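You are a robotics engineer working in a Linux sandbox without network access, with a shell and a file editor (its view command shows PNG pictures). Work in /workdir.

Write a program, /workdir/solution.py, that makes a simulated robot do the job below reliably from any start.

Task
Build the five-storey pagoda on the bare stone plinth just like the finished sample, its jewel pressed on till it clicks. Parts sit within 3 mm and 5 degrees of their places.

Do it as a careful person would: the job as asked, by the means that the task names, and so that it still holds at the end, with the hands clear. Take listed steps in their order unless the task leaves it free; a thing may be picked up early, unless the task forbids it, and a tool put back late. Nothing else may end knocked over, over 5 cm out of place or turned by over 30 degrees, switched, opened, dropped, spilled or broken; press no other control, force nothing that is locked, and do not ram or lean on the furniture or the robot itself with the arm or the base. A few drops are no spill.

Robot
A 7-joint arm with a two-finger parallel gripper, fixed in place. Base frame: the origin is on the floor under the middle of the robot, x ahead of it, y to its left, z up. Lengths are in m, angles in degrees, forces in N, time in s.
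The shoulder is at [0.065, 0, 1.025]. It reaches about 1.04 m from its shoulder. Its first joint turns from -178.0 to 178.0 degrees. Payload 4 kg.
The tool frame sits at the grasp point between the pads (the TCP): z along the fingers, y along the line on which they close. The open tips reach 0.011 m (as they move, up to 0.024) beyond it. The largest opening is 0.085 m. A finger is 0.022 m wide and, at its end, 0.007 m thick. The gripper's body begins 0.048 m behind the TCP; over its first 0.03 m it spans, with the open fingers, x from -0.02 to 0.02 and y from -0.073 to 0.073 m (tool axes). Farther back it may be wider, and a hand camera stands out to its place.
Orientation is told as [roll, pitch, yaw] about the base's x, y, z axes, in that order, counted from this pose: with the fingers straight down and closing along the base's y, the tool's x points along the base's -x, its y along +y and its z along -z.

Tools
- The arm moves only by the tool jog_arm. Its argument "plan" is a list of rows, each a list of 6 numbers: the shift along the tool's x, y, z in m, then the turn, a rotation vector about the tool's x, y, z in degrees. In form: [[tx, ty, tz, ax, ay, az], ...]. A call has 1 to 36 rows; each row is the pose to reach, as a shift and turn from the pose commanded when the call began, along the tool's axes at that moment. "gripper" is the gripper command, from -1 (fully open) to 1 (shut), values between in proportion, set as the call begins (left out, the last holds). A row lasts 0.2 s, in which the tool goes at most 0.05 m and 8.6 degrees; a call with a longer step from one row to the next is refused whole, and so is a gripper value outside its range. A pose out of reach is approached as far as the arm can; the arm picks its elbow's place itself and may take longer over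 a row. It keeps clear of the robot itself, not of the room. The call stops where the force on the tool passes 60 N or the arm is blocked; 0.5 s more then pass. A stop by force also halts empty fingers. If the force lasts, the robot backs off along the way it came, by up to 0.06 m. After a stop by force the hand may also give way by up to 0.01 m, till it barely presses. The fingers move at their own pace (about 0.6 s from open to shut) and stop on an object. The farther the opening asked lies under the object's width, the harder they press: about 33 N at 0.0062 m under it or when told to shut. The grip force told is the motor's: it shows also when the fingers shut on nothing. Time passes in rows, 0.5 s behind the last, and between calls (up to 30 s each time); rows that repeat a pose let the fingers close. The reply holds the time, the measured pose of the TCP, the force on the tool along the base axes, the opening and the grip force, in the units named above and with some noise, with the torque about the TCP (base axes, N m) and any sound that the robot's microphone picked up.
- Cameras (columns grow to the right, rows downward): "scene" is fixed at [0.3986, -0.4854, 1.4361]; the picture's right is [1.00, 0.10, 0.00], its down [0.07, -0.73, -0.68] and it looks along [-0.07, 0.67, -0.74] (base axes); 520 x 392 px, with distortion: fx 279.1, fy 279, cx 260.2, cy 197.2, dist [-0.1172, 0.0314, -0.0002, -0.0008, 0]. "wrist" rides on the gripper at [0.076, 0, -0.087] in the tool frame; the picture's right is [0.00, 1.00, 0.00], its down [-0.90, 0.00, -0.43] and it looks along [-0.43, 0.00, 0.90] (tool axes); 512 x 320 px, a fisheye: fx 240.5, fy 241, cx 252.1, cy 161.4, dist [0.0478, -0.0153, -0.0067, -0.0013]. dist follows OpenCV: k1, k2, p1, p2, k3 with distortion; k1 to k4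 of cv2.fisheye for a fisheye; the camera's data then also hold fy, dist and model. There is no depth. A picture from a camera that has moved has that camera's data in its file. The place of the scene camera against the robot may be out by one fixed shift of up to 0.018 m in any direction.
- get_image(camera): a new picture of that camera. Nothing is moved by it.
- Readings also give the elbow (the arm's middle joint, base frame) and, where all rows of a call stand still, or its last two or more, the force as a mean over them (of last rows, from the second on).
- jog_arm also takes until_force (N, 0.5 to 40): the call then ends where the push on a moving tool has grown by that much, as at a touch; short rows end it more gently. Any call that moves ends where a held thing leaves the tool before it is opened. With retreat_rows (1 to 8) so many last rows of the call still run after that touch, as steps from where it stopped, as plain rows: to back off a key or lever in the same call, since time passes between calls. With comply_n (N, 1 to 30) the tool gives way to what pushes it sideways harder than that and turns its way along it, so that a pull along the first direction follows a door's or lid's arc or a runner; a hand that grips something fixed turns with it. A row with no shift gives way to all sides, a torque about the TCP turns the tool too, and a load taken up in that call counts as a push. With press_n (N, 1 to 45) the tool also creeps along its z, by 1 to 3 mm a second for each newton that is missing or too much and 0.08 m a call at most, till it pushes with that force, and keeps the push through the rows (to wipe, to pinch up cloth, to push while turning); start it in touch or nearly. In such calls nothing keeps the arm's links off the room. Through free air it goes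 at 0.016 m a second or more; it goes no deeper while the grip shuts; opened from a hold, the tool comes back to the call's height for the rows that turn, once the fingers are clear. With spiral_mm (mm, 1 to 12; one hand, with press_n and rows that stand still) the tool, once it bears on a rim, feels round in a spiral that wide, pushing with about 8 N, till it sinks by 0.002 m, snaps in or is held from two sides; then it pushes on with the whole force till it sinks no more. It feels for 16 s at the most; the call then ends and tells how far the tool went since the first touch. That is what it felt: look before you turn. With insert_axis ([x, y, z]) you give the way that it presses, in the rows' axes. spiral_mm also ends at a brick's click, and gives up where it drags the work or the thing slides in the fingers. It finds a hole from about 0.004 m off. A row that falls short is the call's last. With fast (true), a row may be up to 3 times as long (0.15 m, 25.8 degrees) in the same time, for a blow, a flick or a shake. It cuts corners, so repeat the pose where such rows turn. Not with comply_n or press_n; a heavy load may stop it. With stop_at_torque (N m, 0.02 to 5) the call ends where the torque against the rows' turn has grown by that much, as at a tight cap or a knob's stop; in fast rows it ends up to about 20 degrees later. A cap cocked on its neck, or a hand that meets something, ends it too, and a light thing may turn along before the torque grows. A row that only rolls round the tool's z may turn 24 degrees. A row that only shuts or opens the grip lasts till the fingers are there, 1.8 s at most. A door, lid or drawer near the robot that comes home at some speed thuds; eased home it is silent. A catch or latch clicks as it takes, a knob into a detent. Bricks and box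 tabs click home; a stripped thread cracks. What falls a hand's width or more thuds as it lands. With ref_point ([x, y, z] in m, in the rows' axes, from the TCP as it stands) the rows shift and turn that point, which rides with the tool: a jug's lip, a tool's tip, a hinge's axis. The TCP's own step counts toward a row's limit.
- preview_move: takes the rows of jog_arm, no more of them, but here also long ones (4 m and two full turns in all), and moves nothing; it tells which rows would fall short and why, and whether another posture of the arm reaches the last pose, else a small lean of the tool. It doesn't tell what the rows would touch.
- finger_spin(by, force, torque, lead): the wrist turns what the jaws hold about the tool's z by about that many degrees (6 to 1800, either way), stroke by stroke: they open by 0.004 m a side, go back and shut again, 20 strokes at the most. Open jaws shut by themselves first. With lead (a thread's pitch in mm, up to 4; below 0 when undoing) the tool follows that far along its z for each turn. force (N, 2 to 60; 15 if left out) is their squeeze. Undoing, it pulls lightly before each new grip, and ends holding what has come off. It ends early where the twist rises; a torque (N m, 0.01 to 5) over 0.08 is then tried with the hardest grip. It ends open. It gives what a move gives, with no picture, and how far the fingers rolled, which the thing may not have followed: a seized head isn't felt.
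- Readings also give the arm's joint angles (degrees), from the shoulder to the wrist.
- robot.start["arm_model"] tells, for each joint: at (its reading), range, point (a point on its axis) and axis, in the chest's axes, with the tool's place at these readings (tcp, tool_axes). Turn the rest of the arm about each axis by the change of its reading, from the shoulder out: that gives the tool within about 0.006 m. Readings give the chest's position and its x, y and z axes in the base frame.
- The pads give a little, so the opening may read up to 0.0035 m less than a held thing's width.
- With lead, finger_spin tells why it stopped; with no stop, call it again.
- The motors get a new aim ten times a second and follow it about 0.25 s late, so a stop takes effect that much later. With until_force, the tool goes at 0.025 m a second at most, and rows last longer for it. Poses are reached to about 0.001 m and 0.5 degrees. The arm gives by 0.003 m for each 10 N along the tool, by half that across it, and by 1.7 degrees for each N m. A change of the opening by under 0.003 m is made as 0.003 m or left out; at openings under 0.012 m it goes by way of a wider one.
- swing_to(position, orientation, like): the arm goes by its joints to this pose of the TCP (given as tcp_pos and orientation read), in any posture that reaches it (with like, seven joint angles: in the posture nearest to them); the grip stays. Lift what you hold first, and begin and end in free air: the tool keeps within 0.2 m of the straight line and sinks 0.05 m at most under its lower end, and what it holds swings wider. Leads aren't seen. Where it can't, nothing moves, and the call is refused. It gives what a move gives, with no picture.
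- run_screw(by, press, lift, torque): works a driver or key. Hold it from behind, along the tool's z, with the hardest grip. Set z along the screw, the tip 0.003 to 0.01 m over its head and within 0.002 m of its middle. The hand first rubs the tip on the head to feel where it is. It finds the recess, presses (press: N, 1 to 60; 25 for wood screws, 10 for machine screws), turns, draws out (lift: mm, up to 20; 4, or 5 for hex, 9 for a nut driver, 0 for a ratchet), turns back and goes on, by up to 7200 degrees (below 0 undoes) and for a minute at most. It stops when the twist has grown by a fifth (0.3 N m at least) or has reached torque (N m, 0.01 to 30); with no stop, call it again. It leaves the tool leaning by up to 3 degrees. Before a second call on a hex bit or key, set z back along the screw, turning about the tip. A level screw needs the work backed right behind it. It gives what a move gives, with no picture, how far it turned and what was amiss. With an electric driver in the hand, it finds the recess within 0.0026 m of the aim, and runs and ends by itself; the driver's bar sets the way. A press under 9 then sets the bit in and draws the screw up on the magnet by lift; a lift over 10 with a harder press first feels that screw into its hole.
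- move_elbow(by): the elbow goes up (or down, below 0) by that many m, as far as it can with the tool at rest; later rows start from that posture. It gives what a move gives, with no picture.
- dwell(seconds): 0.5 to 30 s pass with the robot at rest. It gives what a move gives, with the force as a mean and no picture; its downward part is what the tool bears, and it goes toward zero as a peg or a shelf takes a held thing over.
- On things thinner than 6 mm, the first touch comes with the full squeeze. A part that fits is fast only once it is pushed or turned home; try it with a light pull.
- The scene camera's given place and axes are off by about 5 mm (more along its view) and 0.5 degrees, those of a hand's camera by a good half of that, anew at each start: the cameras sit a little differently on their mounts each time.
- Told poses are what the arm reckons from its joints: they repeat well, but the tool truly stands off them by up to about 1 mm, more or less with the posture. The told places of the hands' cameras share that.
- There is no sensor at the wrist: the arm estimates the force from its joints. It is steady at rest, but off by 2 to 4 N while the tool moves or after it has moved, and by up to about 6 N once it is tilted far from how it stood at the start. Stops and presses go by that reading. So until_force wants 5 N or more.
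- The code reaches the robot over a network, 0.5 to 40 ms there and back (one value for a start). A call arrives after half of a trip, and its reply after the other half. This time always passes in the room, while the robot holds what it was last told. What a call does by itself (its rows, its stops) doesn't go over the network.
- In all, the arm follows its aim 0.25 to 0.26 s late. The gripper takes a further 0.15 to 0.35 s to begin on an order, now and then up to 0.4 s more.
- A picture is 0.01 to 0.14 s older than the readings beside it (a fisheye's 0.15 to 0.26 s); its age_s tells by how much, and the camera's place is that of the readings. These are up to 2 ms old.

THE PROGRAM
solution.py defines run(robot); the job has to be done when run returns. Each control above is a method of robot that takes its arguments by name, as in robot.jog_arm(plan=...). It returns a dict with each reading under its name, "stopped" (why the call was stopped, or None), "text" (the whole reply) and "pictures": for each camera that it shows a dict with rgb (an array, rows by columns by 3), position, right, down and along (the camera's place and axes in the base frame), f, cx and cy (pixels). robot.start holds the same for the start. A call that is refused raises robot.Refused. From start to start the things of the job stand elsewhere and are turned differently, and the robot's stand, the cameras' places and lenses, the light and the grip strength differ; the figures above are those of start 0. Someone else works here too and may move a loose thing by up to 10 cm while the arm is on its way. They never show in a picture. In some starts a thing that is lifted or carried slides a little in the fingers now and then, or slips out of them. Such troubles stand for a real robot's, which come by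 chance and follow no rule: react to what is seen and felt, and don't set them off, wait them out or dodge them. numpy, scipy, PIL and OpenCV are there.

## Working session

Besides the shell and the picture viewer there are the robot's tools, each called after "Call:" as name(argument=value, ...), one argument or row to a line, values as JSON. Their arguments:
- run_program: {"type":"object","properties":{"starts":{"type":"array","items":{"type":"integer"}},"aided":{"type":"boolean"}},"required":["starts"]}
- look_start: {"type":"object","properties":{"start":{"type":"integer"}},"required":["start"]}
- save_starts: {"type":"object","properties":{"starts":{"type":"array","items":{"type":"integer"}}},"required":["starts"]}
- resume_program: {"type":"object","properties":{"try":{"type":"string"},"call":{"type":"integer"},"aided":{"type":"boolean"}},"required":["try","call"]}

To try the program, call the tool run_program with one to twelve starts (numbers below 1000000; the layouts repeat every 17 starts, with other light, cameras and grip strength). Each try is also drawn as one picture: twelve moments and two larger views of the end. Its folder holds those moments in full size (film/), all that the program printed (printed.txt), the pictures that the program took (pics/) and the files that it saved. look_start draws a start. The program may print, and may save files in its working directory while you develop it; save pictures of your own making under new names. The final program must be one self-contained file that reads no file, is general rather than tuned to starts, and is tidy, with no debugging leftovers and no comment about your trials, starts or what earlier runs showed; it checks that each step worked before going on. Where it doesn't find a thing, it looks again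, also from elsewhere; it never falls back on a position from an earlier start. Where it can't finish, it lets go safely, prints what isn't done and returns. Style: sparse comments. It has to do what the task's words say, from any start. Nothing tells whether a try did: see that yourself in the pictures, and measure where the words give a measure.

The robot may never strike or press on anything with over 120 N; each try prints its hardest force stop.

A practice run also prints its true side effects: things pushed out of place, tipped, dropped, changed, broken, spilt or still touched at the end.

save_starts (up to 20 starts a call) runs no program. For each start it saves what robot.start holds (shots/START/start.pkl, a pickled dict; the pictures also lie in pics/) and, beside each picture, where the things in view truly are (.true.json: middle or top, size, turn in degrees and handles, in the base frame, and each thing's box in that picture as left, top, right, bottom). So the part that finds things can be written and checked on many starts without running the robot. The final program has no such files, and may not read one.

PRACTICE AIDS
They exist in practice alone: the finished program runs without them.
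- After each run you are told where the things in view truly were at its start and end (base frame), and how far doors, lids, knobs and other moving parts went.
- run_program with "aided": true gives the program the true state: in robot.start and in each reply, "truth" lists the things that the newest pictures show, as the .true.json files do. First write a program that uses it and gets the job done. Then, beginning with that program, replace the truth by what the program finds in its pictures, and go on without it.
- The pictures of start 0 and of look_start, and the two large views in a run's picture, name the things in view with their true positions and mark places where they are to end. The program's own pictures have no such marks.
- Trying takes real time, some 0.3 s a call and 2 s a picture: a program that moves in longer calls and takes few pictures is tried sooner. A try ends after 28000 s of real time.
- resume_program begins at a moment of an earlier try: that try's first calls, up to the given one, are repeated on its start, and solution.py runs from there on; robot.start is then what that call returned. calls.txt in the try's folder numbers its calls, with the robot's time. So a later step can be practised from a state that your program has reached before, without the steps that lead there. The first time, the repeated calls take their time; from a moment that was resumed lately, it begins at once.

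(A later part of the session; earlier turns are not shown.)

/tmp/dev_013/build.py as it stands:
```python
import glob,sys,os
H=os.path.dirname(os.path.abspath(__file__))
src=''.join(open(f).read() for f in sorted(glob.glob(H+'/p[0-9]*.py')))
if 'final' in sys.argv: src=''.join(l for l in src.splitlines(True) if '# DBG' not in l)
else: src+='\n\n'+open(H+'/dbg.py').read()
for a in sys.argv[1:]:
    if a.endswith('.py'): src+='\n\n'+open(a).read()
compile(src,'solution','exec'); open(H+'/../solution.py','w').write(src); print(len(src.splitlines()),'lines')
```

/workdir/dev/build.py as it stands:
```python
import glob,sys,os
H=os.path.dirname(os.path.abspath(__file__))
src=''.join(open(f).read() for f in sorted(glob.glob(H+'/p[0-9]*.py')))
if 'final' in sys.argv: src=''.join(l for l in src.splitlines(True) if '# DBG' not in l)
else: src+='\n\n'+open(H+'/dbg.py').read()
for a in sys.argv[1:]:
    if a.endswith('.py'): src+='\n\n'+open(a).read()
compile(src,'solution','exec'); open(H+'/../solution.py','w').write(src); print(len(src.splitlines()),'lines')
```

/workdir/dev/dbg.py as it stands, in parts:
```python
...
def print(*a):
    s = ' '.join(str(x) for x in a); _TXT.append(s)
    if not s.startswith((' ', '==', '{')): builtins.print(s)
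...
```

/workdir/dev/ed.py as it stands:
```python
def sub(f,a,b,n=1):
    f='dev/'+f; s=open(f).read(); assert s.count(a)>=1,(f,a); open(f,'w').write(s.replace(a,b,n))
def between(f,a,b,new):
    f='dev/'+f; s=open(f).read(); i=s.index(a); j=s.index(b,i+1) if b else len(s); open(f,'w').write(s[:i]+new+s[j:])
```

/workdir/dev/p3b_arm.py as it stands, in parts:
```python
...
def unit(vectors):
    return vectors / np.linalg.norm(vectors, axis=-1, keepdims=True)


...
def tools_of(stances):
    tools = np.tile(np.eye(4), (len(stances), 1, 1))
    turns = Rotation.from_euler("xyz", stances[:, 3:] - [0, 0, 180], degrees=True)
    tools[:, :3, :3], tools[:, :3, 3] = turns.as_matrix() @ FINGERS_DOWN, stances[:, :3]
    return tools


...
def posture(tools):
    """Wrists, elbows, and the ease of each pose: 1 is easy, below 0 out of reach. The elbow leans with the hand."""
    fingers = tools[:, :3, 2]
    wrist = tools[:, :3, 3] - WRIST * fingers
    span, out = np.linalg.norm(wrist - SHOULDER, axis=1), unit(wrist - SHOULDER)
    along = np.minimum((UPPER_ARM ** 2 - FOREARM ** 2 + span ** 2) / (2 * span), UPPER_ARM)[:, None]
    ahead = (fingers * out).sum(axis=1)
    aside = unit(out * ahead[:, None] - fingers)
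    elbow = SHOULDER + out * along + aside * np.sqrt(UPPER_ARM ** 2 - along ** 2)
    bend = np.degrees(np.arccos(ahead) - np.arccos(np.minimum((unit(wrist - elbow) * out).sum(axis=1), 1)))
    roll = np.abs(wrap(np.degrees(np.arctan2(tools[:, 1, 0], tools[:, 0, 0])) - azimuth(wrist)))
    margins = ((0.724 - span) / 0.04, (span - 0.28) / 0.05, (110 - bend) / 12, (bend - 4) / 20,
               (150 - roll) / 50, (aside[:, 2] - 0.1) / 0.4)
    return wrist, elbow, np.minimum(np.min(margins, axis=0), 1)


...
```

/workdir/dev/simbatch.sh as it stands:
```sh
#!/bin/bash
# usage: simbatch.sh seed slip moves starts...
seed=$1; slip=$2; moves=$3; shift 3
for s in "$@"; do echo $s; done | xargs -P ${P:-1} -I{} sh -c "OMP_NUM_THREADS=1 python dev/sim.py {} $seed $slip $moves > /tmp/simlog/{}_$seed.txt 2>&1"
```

```bash
cd /workdir; python - <<'EOF'
import sys; sys.path.insert(0,'dev')
from ed import *
sub('p3b_arm.py','''    ahead = (fingers * out).sum(axis=1)
    aside = unit(out * ahead[:, None] - fingers)
''','''    aside = unit(np.cross(np.cross(fingers, out), out))
''')
sub('p3b_arm.py','''    bend = np.degrees(np.arccos(ahead) - np.arccos(np.minimum((unit(wrist - elbow) * out).sum(axis=1), 1)))
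''','''    bend = angle_between(fingers, out) - angle_between(wrist - elbow, out)
''')
sub('p3b_arm.py','''    return vectors / np.linalg.norm(vectors, axis=-1, keepdims=True)
''','''    return vectors / (np.linalg.norm(vectors, axis=-1, keepdims=True) + 1e-12)


def angle_between(a, b):
    return np.degrees(np.arccos(np.clip((unit(a) * unit(b)).sum(axis=-1), -1, 1)))
''')
EOF
python -c "
import sys; sys.path.insert(0,'dev')
from lib import *
print(posture(tools_of(np.array([[0.5,0,0.8,0,0,0],[0.3,0,0.8,0,50,0],[0.5,0,0.76,0,65,80]]))))"
P=2 dev/simbatch.sh 1 0.3 0.03 0 1 2 3 4 5 6 7 8 9 10 11 12 13 14 15 16; cd /tmp/simlog; grep -h "RESULT\|Stopped\|Error\|BAD\|Warn" *_1.txt | uniq | cut -c1-150
```

```text
(array([[ 0.5 ,  0.  ,  1.11],
       [ 0.06, -0.  ,  1.  ],
       [ 0.45, -0.28,  0.89]]), array([[ 0.31,  0.  ,  1.36],
       [ 0.06, -0.  ,  0.6 ],
       [ 0.22, -0.39,  1.07]]), array([ 1.  , -6.69,  0.69]))
RESULT 0 1 tower 17 clicked True off 1.0 t 669 real 30
RESULT 10 1 tower 17 clicked True off 1.0 t 678 real 39
RESULT 11 1 tower 17 clicked True off 0.8 t 724 real 41
RESULT 12 1 tower 17 clicked True off 1.0 t 937 real 48
RESULT 13 1 tower 17 clicked True off 1.2 t 636 real 52
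RESULT 14 1 tower 17 clicked True off 0.8 t 1148 real 53
Stopped: the flame ornament was not found on the table.
RESULT 15 1 tower 1 clicked False off 0.0 t 134 real 24
Stopped: the flame ornament is not where it was.
RESULT 16 1 tower 15 clicked False off 1.3 t 1041 real 60
   BAD hit t 513
RESULT 1 1 tower 17 clicked True off 0.9 t 745 real 36
RESULT 2 1 tower 17 clicked True off 0.9 t 1028 real 44
RESULT 3 1 tower 17 clicked True off 1.0 t 672 real 42
RESULT 4 1 tower 17 clicked True off 0.4 t 1131 real 47
RESULT 5 1 tower 17 clicked True off 1.0 t 1177 real 66
Stopped: the hand cannot get at the fallen spire foot.
RESULT 6 1 tower 11 clicked False off 0.9 t 437 real 36
RESULT 7 1 tower 17 clicked True off 0.6 t 792 real 46
RESULT 8 1 tower 17 clicked True off 0.8 t 967 real 50
RESULT 9 1 tower 17 clicked True off 0.9 t 611 real 39
```

```bash
cd /workdir; python dev/build.py
```

```text
1597 lines
```

Call:
run_program(
  starts=[2,4,5,6,7,8],
)

```text
start 2: the program ran to its end; ended at 696 s after 400 calls; force stops 0; side effects: none; picture: runs/023_start2/film.png
truly, at the start (base frame, m): pagoda plinth middle [0.465, 0.318, 0.746], turned -47.0 degrees; largest storey middle [0.243, 0.365, 0.749], turned -41.0 degrees; largest roof middle [0.382, 0.443, 0.744], turned -33.0 degrees; large storey middle [0.747, -0.071, 0.745], turned -38.0 degrees; large roof middle [0.566, 0.166, 0.744], turned -71.0 degrees; medium storey middle [0.674, -0.108, 0.745], turned -11.0 degrees; medium roof middle [0.145, 0.622, 0.744], turned 118.0 degrees; small storey middle [0.071, 0.508, 0.745], turned 130.0 degrees; small roof middle [0.264, 0.54, 0.744], turned -30.0 degrees; smallest storey middle [0.189, 0.473, 0.745], turned -12.0 degrees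; smallest roof middle [0.753, 0.054, 0.744], turned 55.0 degrees; square spire foot middle [0.462, 0.113, 0.741], turned 156.0 degrees; spire mast middle [0.592, -0.036, 0.766], turned -90.0 degrees; lotus collar middle [0.393, 0.231, 0.735], turned -48.0 degrees; nine-ring sleeve middle [0.537, 0.031, 0.742], turned -159.0 degrees; flame ornament middle [0.305, 0.284, 0.738], turned -133.0 degrees
truly, at the end (base frame, m): pagoda plinth middle [0.465, 0.318, 0.746], turned -48.0 degrees; largest storey middle [0.465, 0.318, 0.769], turned -138.0 degrees; largest roof middle [0.465, 0.318, 0.796], turned -48.0 degrees; large storey middle [0.466, 0.318, 0.814], turned 42.0 degrees; large roof middle [0.466, 0.318, 0.837], turned -48.0 degrees; medium storey middle [0.467, 0.318, 0.855], turned 42.0 degrees; medium roof middle [0.467, 0.318, 0.878], turned 42.0 degrees; small storey middle [0.468, 0.318, 0.895], turned 42.0 degrees; small roof middle [0.468, 0.318, 0.919], turned -138.0 degrees; smallest storey middle [0.468, 0.317, 0.936], turned -48.0 degrees; smallest roof middle [0.468, 0.317, 0.96], turned 132.0 degrees; square spire foot middle [0.468, 0.317, 0.974], turned -138.0 degrees; spire mast middle [0.468, 0.316, 1.014], turned -49.0 degrees; lotus collar middle [0.468, 0.316, 0.996], turned 9.0 degrees; nine-ring sleeve middle [0.468, 0.316, 1.014], turned -117.0 degrees; flame ornament middle [0.469, 0.316, 1.034], turned 131.0 degrees
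calib [ 3.51 -1.17  2.48 -2.99  5.32 -3.38  1.02] rms 0.21377626474545322 59 sway 0.0599973873507149
The pagoda is built and its jewel has clicked home.

start 4: the program ran to its end; ended at 933 s after 528 calls; force stops 0; side effects: none; picture: runs/023_start4/film.png
truly, at the start (base frame, m): pagoda plinth middle [0.488, 0.361, 0.746], turned -45.0 degrees; largest storey middle [0.299, 0.385, 0.749], turned 2.0 degrees; largest roof middle [0.364, 0.48, 0.744], turned -40.0 degrees; large storey middle [0.409, 0.251, 0.745], turned 53.0 degrees; large roof middle [0.595, 0.278, 0.744], turned -33.0 degrees; medium storey middle [0.746, 0.09, 0.745], turned -109.0 degrees; medium roof middle [0.098, 0.628, 0.744], turned 84.0 degrees; small storey middle [0.223, 0.474, 0.745], turned 101.0 degrees; small roof middle [0.281, 0.567, 0.744], turned 136.0 degrees; smallest storey middle [0.428, 0.554, 0.745], turned 163.0 degrees; smallest roof middle [0.598, 0.087, 0.744], turned -42.0 degrees; square spire foot middle [0.87, 0.026, 0.741], turned -115.0 degrees; spire mast middle [0.632, 0.152, 0.766], turned -85.0 degrees; lotus collar middle [0.661, 0.219, 0.735], turned 175.0 degrees; nine-ring sleeve middle [0.503, 0.173, 0.742], turned -44.0 degrees; flame ornament middle [0.161, 0.459, 0.738], turned 48.0 degrees
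truly, at the end (base frame, m): pagoda plinth middle [0.488, 0.361, 0.746], turned -45.0 degrees; largest roof middle [0.488, 0.361, 0.796], turned -45.0 degrees; large roof middle [0.488, 0.362, 0.837], turned 45.0 degrees; medium storey middle [0.488, 0.362, 0.855], turned -45.0 degrees; medium roof middle [0.488, 0.362, 0.878], turned 45.0 degrees; small storey middle [0.488, 0.363, 0.895], turned 45.0 degrees; small roof middle [0.488, 0.362, 0.919], turned 45.0 degrees; smallest storey middle [0.489, 0.362, 0.936], turned 45.0 degrees; smallest roof middle [0.489, 0.362, 0.96], turned -45.0 degrees; square spire foot middle [0.489, 0.362, 0.974], turned -135.0 degrees; spire mast middle [0.488, 0.362, 1.014], turned -64.0 degrees; lotus collar middle [0.488, 0.362, 0.996], turned -124.0 degrees; nine-ring sleeve middle [0.489, 0.363, 1.014], turned -14.0 degrees; flame ornament middle [0.489, 0.362, 1.034], turned 36.0 degrees; spire jewel middle [0.488, 0.362, 1.053], turned -6.0 degrees
calib [ 0.56 -3.29 -3.87 -0.49 -2.01  2.31 -1.16] rms 0.24989494237289459 65 sway 0.04770328111903638
Trying again: the medium storey is not where it was.
Trying again: the spire foot slipped out.
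Trying again: the flame ornament did not go on.
Trying again: the flame ornament had fallen over.
Trying again: the flame ornament had fallen over.
The pagoda is built and its jewel has clicked home.

start 5: the program ran to its end; ended at 1109 s after 615 calls; force stops 0; side effects: none; picture: runs/023_start5/film.png
truly, at the start (base frame, m): pagoda plinth middle [0.452, 0.396, 0.746], turned -45.0 degrees; largest storey middle [0.197, 0.452, 0.749], turned 166.0 degrees; largest roof middle [0.333, 0.471, 0.744], turned 140.0 degrees; large storey middle [0.497, 0.154, 0.745], turned -61.0 degrees; large roof middle [0.542, 0.256, 0.744], turned 39.0 degrees; medium storey middle [0.636, 0.076, 0.745], turned -140.0 degrees; medium roof middle [0.148, 0.706, 0.744], turned -6.0 degrees; small storey middle [0.193, 0.573, 0.745], turned 81.0 degrees; small roof middle [0.265, 0.631, 0.744], turned 144.0 degrees; smallest storey middle [0.078, 0.613, 0.745], turned 137.0 degrees; smallest roof middle [0.686, 0.169, 0.744], turned -158.0 degrees; square spire foot middle [0.561, 0.085, 0.741], turned 7.0 degrees; spire mast middle [0.768, 0.123, 0.766], turned -6.0 degrees; lotus collar middle [0.67, 0.012, 0.735], turned 154.0 degrees; nine-ring sleeve middle [0.379, 0.571, 0.742], turned -122.0 degrees; flame ornament middle [0.27, 0.388, 0.738], turned -126.0 degrees
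truly, at the end (base frame, m): pagoda plinth middle [0.417, 0.349, 0.746], turned -45.0 degrees; largest roof middle [0.417, 0.349, 0.796], turned 135.0 degrees; large roof middle [0.417, 0.349, 0.837], turned 45.0 degrees; medium roof middle [0.416, 0.349, 0.878], turned -45.0 degrees; small roof middle [0.416, 0.349, 0.919], turned 45.0 degrees; smallest roof middle [0.416, 0.348, 0.96], turned -135.0 degrees; square spire foot middle [0.416, 0.348, 0.974], turned 45.0 degrees; spire mast middle [0.417, 0.348, 1.014], turned 25.0 degrees; lotus collar middle [0.417, 0.348, 0.996], turned -161.0 degrees; nine-ring sleeve middle [0.417, 0.348, 1.014], turned 157.0 degrees; flame ornament middle [0.417, 0.348, 1.034], turned 135.0 degrees; spire jewel middle [0.417, 0.348, 1.053], turned 100.0 degrees
calib [-2.93 -1.38 -1.22 -3.74 -2.63 -0.17 -1.15] rms 0.23551739273549466 62 sway 0.046309140465621124
Trying again: the top of the tower was not seen in its place.
Trying again: the plinth is not in its place.
Trying again: the small storey slipped out.
Trying again: the small storey had fallen over.
Trying again: the small storey had fallen over.
Trying again: the nine-ring sleeve slipped out.
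Trying again: the nine-ring sleeve is not where it was.
Trying again: the nine-ring sleeve is not where it was.
Trying again: the nine-ring sleeve had fallen over.
Trying again: the nine-ring sleeve had fallen over.
Trying again: the nine-ring sleeve had fallen over.
The pagoda is built and its jewel has clicked home.

start 6: the program ran to its end; ended at 737 s after 419 calls; force stops 0; side effects: none; picture: runs/023_start6/film.png
truly, at the start (base frame, m): pagoda plinth middle [0.534, 0.376, 0.746], turned -38.0 degrees; largest storey middle [0.289, 0.446, 0.749], turned 147.0 degrees; largest roof middle [0.422, 0.482, 0.744], turned -36.0 degrees; large storey middle [0.687, 0.058, 0.745], turned 165.0 degrees; large roof middle [0.658, 0.298, 0.744], turned -39.0 degrees; medium storey middle [0.553, 0.223, 0.745], turned 136.0 degrees; medium roof middle [0.117, 0.692, 0.744], turned 5.0 degrees; small storey middle [0.192, 0.517, 0.745], turned 51.0 degrees; small roof middle [0.322, 0.64, 0.744], turned 149.0 degrees; smallest storey middle [0.186, 0.62, 0.745], turned -129.0 degrees; smallest roof middle [0.713, 0.186, 0.744], turned -82.0 degrees; square spire foot middle [0.877, 0.088, 0.741], turned 65.0 degrees; spire mast middle [0.466, 0.255, 0.766], turned 153.0 degrees; lotus collar middle [0.446, 0.312, 0.735], turned -68.0 degrees; nine-ring sleeve middle [0.477, 0.554, 0.742], turned 74.0 degrees; flame ornament middle [0.248, 0.535, 0.738], turned 51.0 degrees
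truly, at the end (base frame, m): pagoda plinth middle [0.534, 0.376, 0.746], turned -38.0 degrees; largest roof middle [0.534, 0.376, 0.796], turned -38.0 degrees; large roof middle [0.534, 0.376, 0.837], turned 52.0 degrees; medium roof middle [0.535, 0.377, 0.878], turned -38.0 degrees; small roof middle [0.534, 0.377, 0.919], turned 142.0 degrees; smallest storey middle [0.534, 0.377, 0.936], turned -128.0 degrees; smallest roof middle [0.534, 0.377, 0.96], turned -38.0 degrees; square spire foot middle [0.535, 0.377, 0.974], turned 142.0 degrees; spire mast middle [0.535, 0.377, 1.014], turned -170.0 degrees; lotus collar middle [0.535, 0.376, 0.996], turned -135.0 degrees; nine-ring sleeve middle [0.535, 0.376, 1.014], turned 96.0 degrees; flame ornament middle [0.535, 0.377, 1.034], turned -38.0 degrees; spire jewel middle [0.535, 0.377, 1.053], turned -119.0 degrees
calib [ 0.38 -0.87  0.7  -2.27 -1.58 -1.76 -0.62] rms 0.3251432949671708 72 sway 0.05058637301946298
Trying again: the mast is not where it was.
Trying again: the mast is not where it was.
The pagoda is built and its jewel has clicked home.

start 7: the program ran to its end; ended at 835 s after 478 calls; force stops 0; side effects: none; picture: runs/023_start7/film.png
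truly, at the start (base frame, m): pagoda plinth middle [0.559, 0.344, 0.746], turned -57.0 degrees; largest storey middle [0.353, 0.405, 0.749], turned 60.0 degrees; largest roof middle [0.454, 0.471, 0.744], turned -53.0 degrees; large storey middle [0.618, 0.081, 0.745], turned -135.0 degrees; large roof middle [0.692, 0.254, 0.744], turned -37.0 degrees; medium storey middle [0.719, 0.121, 0.745], turned -144.0 degrees; medium roof middle [0.195, 0.558, 0.744], turned 101.0 degrees; small storey middle [0.461, 0.251, 0.745], turned -157.0 degrees; small roof middle [0.339, 0.525, 0.744], turned 138.0 degrees; smallest storey middle [0.241, 0.655, 0.745], turned -131.0 degrees; smallest roof middle [0.776, 0.18, 0.744], turned 135.0 degrees; square spire foot middle [0.559, 0.116, 0.741], turned 20.0 degrees; spire mast middle [0.835, 0.143, 0.766], turned -8.0 degrees; lotus collar middle [0.419, 0.338, 0.735], turned 177.0 degrees; nine-ring sleeve middle [0.287, 0.382, 0.742], turned 100.0 degrees; flame ornament middle [0.547, 0.2, 0.738], turned 118.0 degrees
truly, at the end (base frame, m): pagoda plinth middle [0.559, 0.344, 0.746], turned -57.0 degrees; largest roof middle [0.559, 0.344, 0.796], turned -57.0 degrees; large roof middle [0.56, 0.344, 0.837], turned 33.0 degrees; medium roof middle [0.56, 0.344, 0.878], turned 33.0 degrees; small roof middle [0.56, 0.344, 0.919], turned 124.0 degrees; smallest roof middle [0.559, 0.343, 0.96], turned -147.0 degrees; square spire foot middle [0.56, 0.343, 0.974], turned 33.0 degrees; spire mast middle [0.56, 0.343, 1.014], turned 11.0 degrees; lotus collar middle [0.561, 0.343, 0.996], turned 150.0 degrees; nine-ring sleeve middle [0.56, 0.343, 1.014], turned 73.0 degrees; flame ornament middle [0.56, 0.343, 1.034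], turned -147.0 degrees; spire jewel middle [0.56, 0.343, 1.053], turned 129.0 degrees
calib [ 0.8   2.06  0.85 -2.68  6.5  -5.47 -0.45] rms 0.17701993861223356 76 sway 0.06728672549854818
Trying again: the large storey is not where it was.
Trying again: the smallest roof slipped out.
The pagoda is built and its jewel has clicked home.

start 8: the program ran to its end; ended at 795 s after 459 calls; force stops 0; side effects: none; picture: runs/023_start8/film.png
truly, at the start (base frame, m): pagoda plinth middle [0.489, 0.299, 0.746], turned -45.0 degrees; largest storey middle [0.261, 0.348, 0.749], turned 47.0 degrees; largest roof middle [0.371, 0.401, 0.744], turned -135.0 degrees; large storey middle [0.647, -0.079, 0.745], turned -63.0 degrees; large roof middle [0.572, 0.168, 0.744], turned -24.0 degrees; medium storey middle [0.792, -0.103, 0.745], turned 55.0 degrees; medium roof middle [0.129, 0.588, 0.744], turned 101.0 degrees; small storey middle [0.378, 0.259, 0.745], turned -173.0 degrees; small roof middle [0.289, 0.522, 0.744], turned -48.0 degrees; smallest storey middle [0.214, 0.423, 0.745], turned 160.0 degrees; smallest roof middle [0.705, 0.097, 0.744], turned 8.0 degrees; square spire foot middle [0.798, 0.028, 0.741], turned -115.0 degrees; spire mast middle [0.654, 0.02, 0.766], turned -155.0 degrees; lotus collar middle [0.429, 0.131, 0.735], turned 130.0 degrees; nine-ring sleeve middle [0.592, 0.048, 0.742], turned -178.0 degrees; flame ornament middle [0.286, 0.262, 0.738], turned -161.0 degrees
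truly, at the end (base frame, m): pagoda plinth middle [0.489, 0.299, 0.746], turned -45.0 degrees; largest storey middle [0.489, 0.299, 0.769], turned -45.0 degrees; largest roof middle [0.489, 0.3, 0.796], turned -135.0 degrees; large roof middle [0.489, 0.3, 0.837], turned 45.0 degrees; medium storey middle [0.489, 0.3, 0.855], turned 135.0 degrees; medium roof middle [0.488, 0.3, 0.878], turned 45.0 degrees; small storey middle [0.488, 0.3, 0.895], turned 135.0 degrees; small roof middle [0.488, 0.3, 0.919], turned -135.0 degrees; smallest storey middle [0.489, 0.3, 0.936], turned 45.0 degrees; smallest roof middle [0.489, 0.3, 0.96], turned 45.0 degrees; square spire foot middle [0.489, 0.3, 0.974], turned -45.0 degrees; spire mast middle [0.489, 0.301, 1.014], turned -125.0 degrees; lotus collar middle [0.489, 0.301, 0.996], turned 145.0 degrees; nine-ring sleeve middle [0.489, 0.301, 1.014], turned -145.0 degrees; flame ornament middle [0.489, 0.301, 1.034], turned 141.0 degrees; spire jewel middle [0.489, 0.301, 1.053], turned -165.0 degrees
calib [ 2.11 -1.47 -2.05 -4.41 -0.04 -4.92 -1.3 ] rms 0.21419165324210135 56 sway 0.03732536652419646
Trying again: the large storey turned in the fingers.
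Trying again: the smallest storey slipped out.
The pagoda is built and its jewel has clicked home.
```

```bash
cd /workdir; ls runs/023_start2 runs/023_start2/film | head -30; grep "^    plinth\|^==\|  plan\|  top\|  in \|sight\|hold\|own\|press" runs/023_start2/trace.txt | sed 's/open.*//; s/  */ /g' | cut -c1-125
```

```text
runs/023_start2:
calls.txt
film
film.png
log.pkl
pics
printed.txt
snaps.pkl
solution.py
state.pkl
trace.txt

runs/023_start2/film:
00_0s.png
01_29s.png
02_58s.png
03_105s.png
04_136s.png
05_174s.png
06_218s.png
07_272s.png
08_340s.png
09_470s.png
10_583s.png
11_696s.png
 plinth [465.1 317.9 731. ] [-0. -0. 42.5]
== largest storey 92.4
 plan [ 1.17 0. 49.47 312.54 0.07]
 down [-0.27 -0.49 -0.18] [-0.3 0.1 0. ] F [-1.5, 1.4, 1.9] 
 sight [ 0.1 -1.1 -0.1] [ 0.3 -0.4 0.1] 0.86 369
 hold slide 0.3 lean 0.9 0.61/0.86 11 0.0547
 top [465.3 318.3 731. ] [-0. -0. 42.4] 0.95 60 was [465.1 317.9 731. ] [-0. -0. 42.5]
 top [465.3 318.3 730.9] [-0. 0. 42.4] 0.95 60 was [465.3 318.3 731. ] [-0. -0. 42.4]
 in [-0.42 0.18 0.19] [-0.2 0. 0.11] F [-0.3, 1.6, 0.9] 
 top [465.6 318. 750.7] [ 0. -0. -47.4] 0.95 301 was [465.3 318.3 750.9] [ 0. 0. -47.5]
== largest roof 140.0
 plan [ 0.9 7. 57.13 42.39 0.06]
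 down [-0.05 -0.16 -0.3 ] [ 0.1 -0.3 0.27] F [-0.7, 0.7, -0.4] 
 sight [-0.3 -0.8 0.4] [0.4 0.1 0.2] 0.93 99
 hold slide 0.8 lean 0.2 0.89/0.93 1 0.0347
 top [466.6 317.5 750.6] [ 0. 0. -47.4] 0.59 193 was [465.6 318. 750.7] [ 0. -0. -47.4]
 top [465.8 317.8 751.1] [ 0. -0. -47.4] 0.76 497 was [466.6 317.5 750.6] [ 0. 0. -47.4]
 in [-0.26 -0.32 0.19] [ 0. 0.1 -0.19] F [0.0, 0.2, 1.1] 
 top [465.1 317.3 782.4] [-0. -0. 42.9] 0.82 88 was [465.8 317.8 783.1] [ 0. 0. 42.2]
== large storey 169.0
 plan [ 1.24 7. 322.35 42.39 0.07]
 down [ 0.37 -0.39 0.18] [-0.1 0.2 -0.01] F [0.6, 0.8, 1.7] 
 sight [-0.2 0.2 0. ] [-0.1 -0.1 0.1] 0.90 323
 hold slide -0.8 lean 0.3 0.76/0.90 9 0.05
 top [466. 317.2 783.7] [ 0. -0. 42.6] 0.90 99 was [465.1 317.3 782.4] [-0. -0. 42.9]
 top [465.9 317.3 783.7] [ 0. -0. 42.6] 0.80 165 was [466. 317.2 783.7] [ 0. -0. 42.6]
 in [ 0.13 0.8 -0.85] [-0.3 0.1 0.11] F [-3.6, 1.6, 5.6] 
 top [466. 317.4 800.2] [ -0. 0. 132.6] 0.83 230 was [465.9 317.3 800.7] [ 0. 0. 132.5]
== large roof 203.2
 plan [ 0.88 7. 18.66 42.39 0.05]
 down [0.25 0.43 0.34] [ 0.2 -0. -0.25] F [-1.2, 2.8, 1.1] 
 sight [ 0.1 -0.5 0.2] [ 0.3 0.1 -0. ] 0.94 75
 hold slide -0.2 lean 0.3 0.88/0.94 1 0.0301
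 top [466.1 317.4 799.9] [ -0. 0. 132.6] 0.89 139 was [466. 317.4 800.2] [ -0. 0. 132.6]
 top [465.9 317.3 799.9] [ -0. 0. 132.6] 0.85 368 was [466.1 317.4 799.9] [ -0. 0. 132.6]
 in [-0.03 0.14 0.06] [0.1 0.1 0.01] F [-2.0, 0.8, 1.4] 
 top [466.1 317.5 824.1] [-0. 0. 42.5] 0.91 55 was [465.9 317.3 823.9] [ 0. 0. 42.4]
== medium storey 232.0
 plan [ 0.88 7. 348.93 42.39 0.07]
 down [ 0.38 0.45 -1.03] [ 0. -0.1 -0.16] F [-0.9, 2.4, 2.3] 
 sight [-0.4 0.6 -0.2] [-0.5 -0.4 -0. ] 0.86 274
 hold slide -0.4 lean 0.2 0.70/0.86 9 0.0452
 top [466.3 317.5 824.2] [ 0. -0. 42.3] 0.97 59 was [466.1 317.5 824.1] [-0. 0. 42.5]
 top [466.3 317.5 824.3] [-0. -0. 42.4] 0.94 114 was [466.3 317.5 824.2] [ 0. -0. 42.3]
 in [-0.54 -0.12 -0.22] [0.3 0.1 0.01] F [-1.1, 1.4, 3.1] 
 top [465.6 316.1 841.2] [ -0. -0. 132.6] 0.82 184 was [466.3 317.5 841.3] [ 0. 0. 132.4]
== medium roof 266.3
 plan [ 0.87 0. 117.9 42.39 0.05]
 down [0.27 0.27 1.02] [-0.1 0. 0.26] F [-1.6, 1.6, 0.8] 
 sight [ 0.4 -0. 0.4] [-0.2 0.1 -0. ] 0.94 64
 hold slide 1.5 lean 0.3 0.89/0.94 1 0.0259
 top [466.2 316.3 840.8] [ -0. -0. 132.8] 0.59 117 was [465.6 316.1 841.2] [ -0. -0. 132.6]
 top [465.7 316.1 841. ] [ -0. -0. 132.6] 0.69 300 was [466.2 316.3 840.8] [ -0. -0. 132.8]
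 in [ 0.16 0.06 -0.29] [0. 0. 0.11] F [-2.9, 0.8, 1.4] 
 top [466.9 317.1 865.4] [ -0. -0. -47.4] 0.85 63 was [465.7 316.1 865. ] [ 0. 0. -47.5]
== small storey 299.4
 plan [ 0.89 0. 130.18 42.39 0.06]
 down [-0.29 -0.13 0.75] [-0.2 -0.2 -0.02] F [0.0, 0.0, -0.2] 
 sight [ 0.6 0.1 -0.4] [ 0.3 0.2 -0.1] 0.78 229
 hold slide 0.4 lean 0.2 0.79/0.78 1 0.04
 top [466.8 317.2 865.6] [ -0. -0. -47.6] 0.86 67 was [466.9 317.1 865.4] [ -0. -0. -47.4]
 top [466.9 317.2 865.6] [ -0. -0. -47.6] 0.86 128 was [466.8 317.2 865.6] [ -0. -0. -47.6]
 in [-0.53 -0.18 9.47] [-0.1 0.1 0.11] F [-1.2, 1.3, 0.6] 
 in [-0.73 -0.08 -0.53] [-0.1 0. -0.39] F [-2.7, 0.9, 8.0] 
 top [467.5 317.6 882.3] [ 0. -0. -48.] 0.98 146 was [466.9 317.2 882.6] [ 0. 0. -48.]
== small roof 334.3
 plan [ 1.07 0. 150.2 42.39 0.04]
 down [0.62 0.59 0.11] [0.1 0.6 0.15] F [-2.5, 1.8, 2.6] 
 sight [-0. 0.3 0.9] [-0.5 -0. -0. ] 0.84 50
 hold slide 1.5 lean 0.2 0.80/0.84 1 0.022
 top [467. 317.6 881.9] [ 0. 0. -47.7] 0.59 105 was [467.5 317.6 882.3] [ 0. -0. -48.]
 top [467.2 317.3 881.6] [ 0. 0. -47.9] 0.81 253 was [467. 317.6 881.9] [ 0. 0. -47.7]
 in [ 0.44 -0.23 0.27] [0. 0.1 0.11] F [0.2, 3.4, 0.9] 
 top [467.8 317.4 905.7] [ -0. 0. -47.2] 0.87 28 was [467.2 317.3 905.6] [ 0. 0. -47.5]
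== smallest storey 369.1
 plan [ 0.55 0. 78.04 42.39 0.06]
 down [-0.01 0.44 -0.03] [ 0.1 0.2 -0.2] F [-1.5, 0.1, 0.5] 
 sight [-0.1 -0.7 -0.3] [ 0.1 -0.4 0. ] 0.86 183
 hold slide -0.2 lean 0.3 0.79/0.86 1 0.0347
 top [467.6 317.8 905.9] [ -0. -0. -47.6] 0.83 53 was [467.8 317.4 905.7] [ -0. 0. -47.2]
 top [467.7 317.7 906. ] [ -0. -0. -47.4] 0.84 79 was [467.6 317.8 905.9] [ -0. -0. -47.6]
 in [0.27 0.55 0.07] [ 0.2 -0.3 -0.09] F [-2.8, 1.0, 2.9] 
 top [468.6 317.8 923.1] [-0. -0. 42.8] 0.97 123 was [467.7 317.7 923. ] [ 0. 0. 42.3]
== smallest roof 401.3
 plan [ 1.14 7. 325.72 42.39 0.04]
 down [-0.21 -0.12 0.2 ] [ 0.1 0.1 -0.34] F [-0.6, 1.5, 3.2] 
 sight [-0. -0.2 0.3] [ 0.1 -0. 0. ] 0.92 39
 hold slide -1.0 lean 0.1 0.85/0.92 1 0.018
 top [468.9 317.3 922.9] [-0. -0. 42.5] 0.86 97 was [468.6 317.8 923.1] [-0. -0. 42.8]
 top [468.3 317.5 922.4] [-0. -0. 42.8] 0.91 217 was [468.9 317.3 922.9] [-0. -0. 42.5]
 in [ 0.68 0.17 -0.09] [ 0. 0. -0.19] F [-0.5, 1.4, 6.6] 
 top [467.7 316.4 946.5] [ -0. -0. 131.9] 0.92 33 was [468.3 317.5 946.4] [ 0. 0. 132.2]
== spire foot 433.3
 plan [ 0.78 0. 337.49 42.39 0.05]
 down [-0.42 0.14 0.12] [-0.1 0.1 0.12] F [-0.1, 1.5, 1.6] 
 sight [-0. 0.3 -1.1] [-0.3 -0.1 0. ] 0.95 63
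 hold slide -0.2 lean 0.2 0.80/0.95 7 0.0259
 top [468. 317.1 946.7] [ -0. -0. 132.5] 0.91 43 was [467.7 316.4 946.5] [ -0. -0. 131.9]
 top [468.2 316.7 947.2] [ -0. -0. 132.5] 0.88 66 was [468. 317.1 946.7] [ -0. -0. 132.5]
 in [ 0.06 0.01 -0.94] [-0.3 0. 0.51] F [-0.7, 2.5, 6.5] 
 top [468.4 316.5 963.2] [ 0. -0. 133.7] 0.78 81 was [468.2 316.7 964.2] [ 0. 0. 132.9]
== mast 477.6
 plan [ 0.56 0. 0. 42.39 0.03]
 down [-0.23 0. -0.05] [-0.2 0.2 -0.1] F [-2.0, 1.3, 2.1] 
 sight [-0.5 -0.5 0.1] [0. 0. 0.] 0.93 38
 hold slide 0.1 lean 0.1 0.66/0.93 18 0.0059
 top [468. 316.5 962.9] [ 0. 0. 134.2] 0.84 55 was [468.4 316.5 963.2] [ 0. -0. 133.7]
 top [468.1 316.4 962.8] [ 0. -0. 134.1] 0.81 128 was [468. 316.5 962.9] [ 0. 0. 134.2]
 in [0.22 0.71 0.18] [ 0. -0. -0.29] F [-0.3, 1.8, 6.6] 
 top [468.2 315.8 978.6] [ 0. 0. 42.1] 0.70 54 was [468.1 316.4 978.8] [ 0. 0. 42.1]
== lotus collar 517.3
 plan [ 1.69 0. 345. 42.39 0.04]
 down [-0.48 -0.39 -0.09] [-0.1 -0.2 0.1] F [-2.1, 2.1, -0.4] 
 sight [ 0. -0.7 0.6] [0.1 0.3 0. ] 0.90 54
 hold slide -0.8 lean 0.1 0.94/0.90 1 0.0216
 top [468. 315.9 978.6] [ 0.1 0. 42.1] 0.85 51 was [468.2 315.8 978.6] [ 0. 0. 42.1]
 top [468.1 315.9 978.4] [ 0.2 0.1 42.1] 0.79 105 was [468. 315.9 978.6] [ 0.1 0. 42.1]
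 in [-0.15 0.46 -0.45] [-0.1 -0.1 0.21] F [-1.7, 3.1, 0.6] 
 top [468.2 315.1 978.2] [-0.2 0.3 42.1] 0.77 175 was [468.1 315.9 978.4] [ 0.2 0.1 42.1]
 own [468.3 315.1 992.5] [-0.3 0.3 57.6] 0.77 88
== nine-ring sleeve 564.6
 plan [ 0.56 0. 0. 42.39 0.04]
 down [-0.12 -0.03 0.29] [-0.2 -0.2 -0. ] F [-1.6, 2.4, 1.7] 
 sight [-0.6 -0.7 -0.8] [0.2 0.6 0. ] 0.86 46
 hold slide -0.5 lean 0.5 0.68/0.86 8 0.0187
 top [468.4 314.9 978.2] [-0.2 0.2 42.1] 0.83 62 was [468.2 315.1 978.2] [-0.2 0.3 42.1]
 top [468.3 315. 978.2] [-0.3 0.3 42.1] 0.79 236 was [468.4 314.9 978.2] [-0.2 0.2 42.1]
 in [ 0.03 0.16 -0.03] [-0.1 -0.1 0.01] F [-2.1, 2.1, 1.7] 
 top [468.1 315.1 977.9] [-0.3 0.5 42.1] 0.80 95 was [468.3 315. 978.2] [-0.3 0.3 42.1]
 own [ 468.2 315.1 1001.6] [ 0. 0.2 42.4] 0.82 51
== flame ornament 608.7
 plan [ 1.09 0. 93.2 357.39 0.04]
 down [ 0.15 -0.05 -0.14] [-0.3 0.1 -0.03] F [-2.8, 2.1, 2.3] 
 sight [ 0.5 -0.5 -0.1] [ 0.1 0.1 -0. ] 0.76 61
 hold slide 1.6 lean 0.1 0.48/0.76 5 0.0209
 top [468. 315.3 977.8] [-0.2 0.2 42.1] 0.86 38 was [468.1 315.1 977.9] [-0.3 0.5 42.1]
 top [468.1 315.3 977.7] [-0.2 0.3 42.1] 0.80 135 was [468. 315.3 977.8] [-0.2 0.2 42.1]
 in [-0.15 0.44 -1.17] [-0.1 0.4 -0.09] F [-3.2, 3.9, 8.3] 
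 top [468.5 315.5 978. ] [-0.3 0.4 42.1] 0.73 76 was [468.1 315.3 977.7] [-0.2 0.3 42.1]
 own [ 468.8 315.9 1027.5] [ -0.2 -0.2 -48.3] 0.81 44
== jewel 647.7
 plan [ 0.58 0. 75. 42.39 0.04]
 down [ 0.03 0.21 -0.48] [0.2 0.1 0.1] F [-1.0, 1.1, 2.3] 
 sight [ 0.9 -0.1 0.2] [ 0.1 0. -0. ] 0.60 40
 hold slide 0.6 lean 0.0 0.78/0.60 1 0.0157
 top [469.1 315.3 978. ] [-0.3 0.4 42.1] 0.74 44 was [468.5 315.5 978. ] [-0.3 0.4 42.1]
 top [468.7 315.5 978.3] [-0.4 0.5 42.1] 0.73 115 was [469.1 315.3 978. ] [-0.3 0.4 42.1]
 in [-0.03 -0.14 1.36] [-0. -0. 0.01] F [-2.2, 1.6, 1.3] 
 press 9 [-0.4 0.4 -1.3] [-0.1 0.3 0.1] F [-3.8, 0.5, 2.1] 
 top [468.9 315.6 978.3] [-0.5 0.4 42.1] 0.89 100 was [468.7 315.5 978.3] [-0.4 0.5 42.1]
 own [ 468.7 316.1 1044.4] [ 0.1 -0.2 -32.5] 0.97 61
```

```bash
cd /workdir; for s in 8 4; do echo "#### $s"; awk '/^== flame/{f=1} f' runs/023_start$s/trace.txt | grep -v "^   go\|snap [0-9]\|carry\|station" | sed 's/open.*\(stopped.\{20\}\)/\1/; s/  */ /g' | cut -c1-130 | awk '/^ pic/{p=$2; next} {print (p!=""?"[" p "]":"") $0; p=""}' ; done
```

```text
#### 8
== flame ornament 708.3
 plan [ 1.04 0. 63.31 359.95 0.04]
[123] fit [285.5 261.7 728.7] [ 0. 0. 17.9] 0.91 0.94 33
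 down [0.77 0.18 0.29] [ 0.1 -0.1 -0.06] F [0.2, -0.6, 0.3] open 0.0408 0.1 
[124] fit [285.7 261.7 728.7] [ 0. 0. 19.1] 0.77 0.95 56
 shut F [0.2, -0.1, 0.5] open 0.0208 25.7 
[125] sight [-0.2 -0.2 -0.1] [-0.1 0.1 -0. ] 0.70 55
[126] hold slide -1.5 lean 0.0 0.57/0.70 5 0.0208
 top [488.5 301.9 975.5] [ 0.6 -0.1 30.3] 0.80 40 was [488.6 301.7 975.6] [ 0.7 0. 30.3]
 top [488.6 301.7 975.4] [ 0.6 -0.1 30.3] 0.74 135 was [488.5 301.9 975.5] [ 0.6 -0.1 30.3]
 entry [-0.03 0.05 0.54] [-0.1 0.2 -0.15] F [1.7, -0.4, 1.2] open 0.0208 26.3 
 in [ 0.37 -0.35 1.16] [-0.2 0. -0.15] F [-0.2, -0.6, 1.3] stopped in row 3: the force on the tool chang 
[128] top [488.3 301.5 975.4] [ 0.7 0. 30.3] 0.55 80 was [488.6 301.7 975.4] [ 0.6 -0.1 30.3]
 own [ 488.7 301.4 1025.3] [ -0.1 0.1 -39.5] 0.77 47
== jewel 748.5
 plan [ 0.72 0. 0. 389.95 0.04]
[129] fit [416.4 183. 728.7] [0. 0. 0.] 0.95 0.92 41
 down [ 0.13 0.61 -0.06] [ 0.3 0.1 -0. ] F [1.4, 0.1, 0.7] open 0.0359 0.0 
[130] fit [416.3 183. 728.7] [ 0. 0. -0.] 0.93 0.96 65
 shut F [1.3, 0.3, 0.9] open 0.0156 25.5 
[131] sight [-0.1 0.3 0.1] [-0. 0. -0.] 0.83 38
[132] hold slide -0.2 lean 0.1 0.77/0.83 1 0.0156
 top [488. 302.1 975.4] [ 0.6 0. 30.3] 0.70 31 was [488.3 301.5 975.4] [ 0.7 0. 30.3]
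 top [488.1 301.9 975.6] [ 0.7 0.1 30.3] 0.56 105 was [488. 302.1 975.4] [ 0.6 0. 30.3]
 entry [-0.08 0.28 0.51] [ 0.1 -0.2 0.25] F [1.7, -0.8, 0.7] open 0.0156 25.7 
 SOUND heard: snap
 in [-0.58 -0.52 0.43] [-0.2 0.2 -0.05] F [1.2, 1.0, 6.3] open 0.0156 25.7 {'heard': 'snap'}
[134] top [488.5 301.8 975.9] [ 1. -0.1 30.3] 0.81 100 was [488.1 301.9 975.6] [ 0.7 0.1 30.3]
 own [ 488.7 301.1 1042.2] [ 0.2 -0.2 29.9] 0.96 61
The pagoda is built and its jewel has clicked home.
#### 4
== flame ornament 637.4
 plan [ 0.86 0. 91.06 360.19 0.04]
[104] fit [161. 459.3 728.8] [ 0. 0. 47.8] 0.79 0.94 34
 down [-0.16 0.37 -0.55] [ 0.2 -0.2 -0.23] F [-1.9, -1.9, 1.6] open 0.0409 0.1 
[105] fit [161.2 458.7 728.8] [ 0. 0. 48.7] 0.75 0.95 55
 shut F [-2.4, -1.7, 1.2] open 0.0208 42.1 
[106] sight [ 0.1 -0. -0.2] [0.1 0.1 0. ] 0.62 57
[107] hold slide 2.9 lean 0.0 0.37/0.62 5 0.0205
 top [489.6 362.1 975.6] [-0.1 0.6 30.1] 0.69 32 was [489.2 362. 975.6] [ 0.1 0.7 30.1]
 top [489.5 362. 975.5] [-0.1 0.5 30.1] 0.64 123 was [489.6 362.1 975.6] [-0.1 0.6 30.1]
 entry [0.51 0.14 2.59] [-0.1 0.2 0.21] F [-2.6, -0.3, 4.3] open 0.0205 41.8 
 in [ 0.21 -0.06 32.7 ] [-0.2 -0.1 -0.29] F [-2.2, -1.8, 0.7] stopped in row 3: the force on the tool chang 
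 in [ 0.71 0.34 32.6 ] [-0.3 0.1 -0.29] F [-2.8, -0.4, 1.4] stopped in row 6: the force on the tool chang 
 in [ 0.81 0.14 32.6 ] [-0.2 0.1 -0.29] F [-2.3, -1.1, 0.3] stopped in row 7: the force on the tool chang 
[108] hold slide 1.5 lean 0.0 0.35/0.62 5 0.0205
 top [489.6 361.8 975.5] [-0.2 0.4 30.1] 0.75 32 was [489.5 362. 975.5] [-0.1 0.5 30.1]
 top [489.8 361.9 975.4] [-0.3 0.2 30.1] 0.66 154 was [489.6 361.8 975.5] [-0.2 0.4 30.1]
 entry [-0.11 0.17 1.77] [ 0. -0.3 0.11] F [-3.0, -2.0, 1.6] open 0.0205 42.5 
 in [ 0.29 -0.33 31.69] [-0.4 0.1 0.11] F [-2.4, 0.8, 0.8] stopped in row 3: the force on the tool chang 
 in [ 0.69 0.07 31.49] [-0.4 0.1 0.11] F [-1.4, -1.4, 1.0] stopped in row 6: the force on the tool chang 
 in [ 0.49 -0.43 31.19] [-0.4 0.1 0.11] F [-1.5, -0.6, 1.1] stopped in row 6: the force on the tool chang 
[109] hold slide 1.5 lean 0.1 0.29/0.62 5 0.0208
 top [489.7 362. 975.4] [-0.4 0.2 30.1] 0.80 32 was [489.8 361.9 975.4] [-0.3 0.2 30.1]
 top [490. 361.9 975.3] [-0.5 -0. 30.1] 0.69 188 was [489.7 362. 975.4] [-0.4 0.2 30.1]
 entry [-0.29 -0.26 1.37] [ 0.1 -0.1 0.01] F [-1.4, -1.1, 1.7] open 0.0208 41.8 
 in [-0.29 -0.46 31.39] [-0.1 0. 0.01] F [-2.0, -1.4, 0.9] stopped in row 4: the force on the tool chang 
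 in [-0.39 -0.66 31.39] [0. 0.3 0.01] F [-2.3, -1.6, 0.8] stopped in row 6: the force on the tool chang 
 in [-0.09 -0.26 30.89] [-0.2 0.3 0.01] F [-1.6, -1.8, 0.3] stopped in row 7: the force on the tool chang 
Trying again: the flame ornament did not go on.
 set down [-0.2 0. 6.6] [-0.2 0.2 -0.2] F [-2.4, -0.1, -0.3] stopped in row 3: the force on the tool chang 
[112] match flame ornament 0.50 q 0.36 lean 0 [162. 456.7 728.8] [ 0. 0. 27.9]
 match flame ornament 0.65 q 0.49 lean 90 [162.3 456.1 728.7] [ 0. 0. -83.]
 match flame ornament 0.63 q 0.57 lean 90 [162.8 460. 729.9] [ 0. 0. 88.1]
 match flame ornament 0.77 q 0.69 lean 90 [162.6 456. 729.9] [ 0. 0. -86.4]
 match flame ornament 0.53 q 0.37 lean 180 [160.5 456. 728.8] [ 0. 0. 37.3]
 sorted 1 1 1 ['flame ornament']
== flame ornament 732.9
 turn plan 14.9 [ 0.16 0.45 0.76 0. -5. 93.57] [ 0.2 0.48 0.76 -0. -5. -30.93]
[113] fit [162.9 455.9 729.9] [ 0. 0. -82.1] 0.80 0.93 29
 down [-0.5 0.06 0.31] [0.2 0.1 0.09] F [-2.4, 0.2, 0.9] open 0.0363 0.1 
[114] fit [162.5 455.8 729.8] [ 0. 0. -82.7] 0.63 0.94 58
 shut F [-2.3, 0.2, 1.2] open 0.0208 42.0 
 set down [ 1. -0.3 0.38] [0.1 0.1 0.03] F [-1.3, -1.0, 0.5] stopped in row 2: the force on the tool chang 
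Trying again: the flame ornament had fallen over.
[117] match flame ornament 0.49 q 0.31 lean 0 [203.2 478.1 728.8] [0. 0. 6.2]
 match flame ornament 0.54 q 0.38 lean 90 [203.2 478.9 728.8] [ 0. 0. -163.8]
 match flame ornament 0.64 q 0.48 lean 90 [204.5 478.2 729.9] [0. 0. 0.6]
 match flame ornament 0.72 q 0.64 lean 90 [202.5 477.9 729.9] [ 0. 0. 152.6]
 match flame ornament 0.56 q 0.39 lean 180 [202.7 479.2 728.8] [ 0. 0. 16.7]
 sorted 1 1 1 ['flame ornament']
== flame ornament 778.5
 turn plan 1.5 [ 0.19 0.48 0.76 -0. -25. 152.56] [ 0.2 0.48 0.75 0. 65. -0.93]
[118] fit [201.9 478. 729.8] [ 0. 0. 152.4] 0.67 0.93 31
 down [-0.4 -0.05 0.19] [ 0.4 -0.2 -0.37] F [-2.2, -1.5, 0.8] open 0.0356 0.1 
[119] fit [201.5 479.2 729.6] [ 0. 0. 151.1] 0.57 0.88 54
 shut F [-2.3, -0.6, 2.1] open 0.0205 41.3 
 set down [-0.1 0.5 1.75] [ 0. 0.1 -0.17] F [-1.3, -0.4, 1.3] stopped in row 2: the force on the tool chang 
Trying again: the flame ornament had fallen over.
[122] match flame ornament 0.54 q 0.74 lean 0 [217.5 480.2 728.8] [ 0. 0. 55.4]
 match flame ornament 0.31 q 0.33 lean 90 [219.6 481.8 728.8] [ 0. 0. -128.6]
 match flame ornament 0.31 q 0.32 lean 90 [218.6 482.9 729.9] [ 0. 0. -135.3]
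 match flame ornament 0.30 q 0.30 lean 90 [219.4 480.3 729.9] [ 0. 0. -151.7]
 match flame ornament 0.46 q 0.52 lean 180 [217.1 481. 728.8] [ 0. 0. 56.5]
 sorted 1 1 1 []
[125] match flame ornament 0.57 q 0.78 lean 0 [217.4 480.2 728.8] [ 0. 0. 56.]
 match flame ornament 0.26 q 0.29 lean 90 [218.7 482.3 728.8] [ 0. 0. -130.5]
 match flame ornament 0.35 q 0.44 lean 90 [218.6 479.4 729.9] [ 0. 0. 58.5]
 match flame ornament 0.30 q 0.34 lean 90 [218.8 481.4 729.9] [ 0. 0. -113.1]
 match flame ornament 0.42 q 0.47 lean 180 [216.9 481. 728.8] [ 0. 0. 57.3]
 sorted 1 1 1 ['flame ornament']
== flame ornament 844.4
 plan [ 0.96 0. 100.95 360.19 0.04]
[126] fit [217.4 479.9 728.8] [ 0. 0. 56.2] 0.81 0.93 32
 down [0.34 0.19 0.15] [ 0.1 -0. 0.05] F [-0.9, -1.4, -0.6] open 0.0413 0.0 
[127] fit [217.8 479.8 728.8] [ 0. 0. 57.3] 0.75 0.96 57
 shut F [-1.2, -1.6, -0.8] open 0.0208 41.7 
[128] sight [ 0. -0.3 -0.1] [0. 0.1 0. ] 0.65 55
[129] hold slide -0.6 lean 0.0 0.41/0.65 5 0.0205
 top [489.9 362. 975.3] [-0.6 -0.1 30.1] 0.86 37 was [490. 361.9 975.3] [-0.5 -0. 30.1]
 top [490.2 362. 975.2] [-0.6 -0.2 30.1] 0.71 221 was [489.9 362. 975.3] [-0.6 -0.1 30.1]
 entry [-0.07 0.64 0.68] [-0.2 0.1 0.31] F [-1.5, -0.7, 1.0] open 0.0205 41.6 
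 in [-0.17 -0.06 -0.49] [-0.3 0.2 0.31] F [-3.0, -1.2, 5.8] open 0.0205 42.0 
[131] top [489.2 362.1 975.3] [-0.7 -0.1 30.1] 0.47 71 was [490.2 362. 975.2] [-0.6 -0.2 30.1]
 own [ 489.3 362.8 1024.6] [ -0.1 -0.1 -51.3] 0.77 38
== jewel 882.6
 plan [ 1.33 7. 345. 45.19 0.04]
[132] fit [493. 506.8 728.8] [ 0. 0. -0.] 0.77 0.94 39
 down [ 0.03 0.03 -0.16] [-0.1 0.2 0. ] F [-1.5, -1.0, 0.3] open 0.0363 0.0 
[133] fit [492.8 507.1 728.8] [ 0. 0. -0.] 0.76 0.96 62
 shut F [-1.4, -0.1, -0.6] open 0.0158 41.6 
[134] sight [ 0.2 -0.1 -0.4] [ 0. 0.1 -0. ] 0.68 39
[135] hold slide -0.4 lean 0.1 0.65/0.68 1 0.0158
 top [489.6 361.8 975.3] [-0.7 -0.1 30.1] 0.62 29 was [489.2 362.1 975.3] [-0.7 -0.1 30.1]
 top [489.3 362. 975.5] [-0.9 0.1 30.1] 0.53 102 was [489.6 361.8 975.3] [-0.7 -0.1 30.1]
 entry [ 0.08 -0.11 0.21] [-0.1 0.1 -0.09] F [-1.9, -0.6, 1.1] open 0.0158 41.4 
 in [-0.32 -0.31 1.74] [ 0.2 0.2 -0.09] F [-2.9, -0.3, 8.7] open 0.0158 41.9 
 SOUND heard: snap
 press 9 [-0.4 0.3 -1. ] [0.1 0.3 0. ] F [-2.0, -1.8, 16.8] open 0.0158 41.9 {'heard': 'snap'}
[137] top [488.8 361.9 975.8] [-0.7 0.3 30.1] 0.83 75 was [489.3 362. 975.5] [-0.9 0.1 30.1]
 own [ 488.7 362.6 1042.1] [ 0.3 0.1 60.1] 0.95 51
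The pagoda is built and its jewel has clicked home.
```

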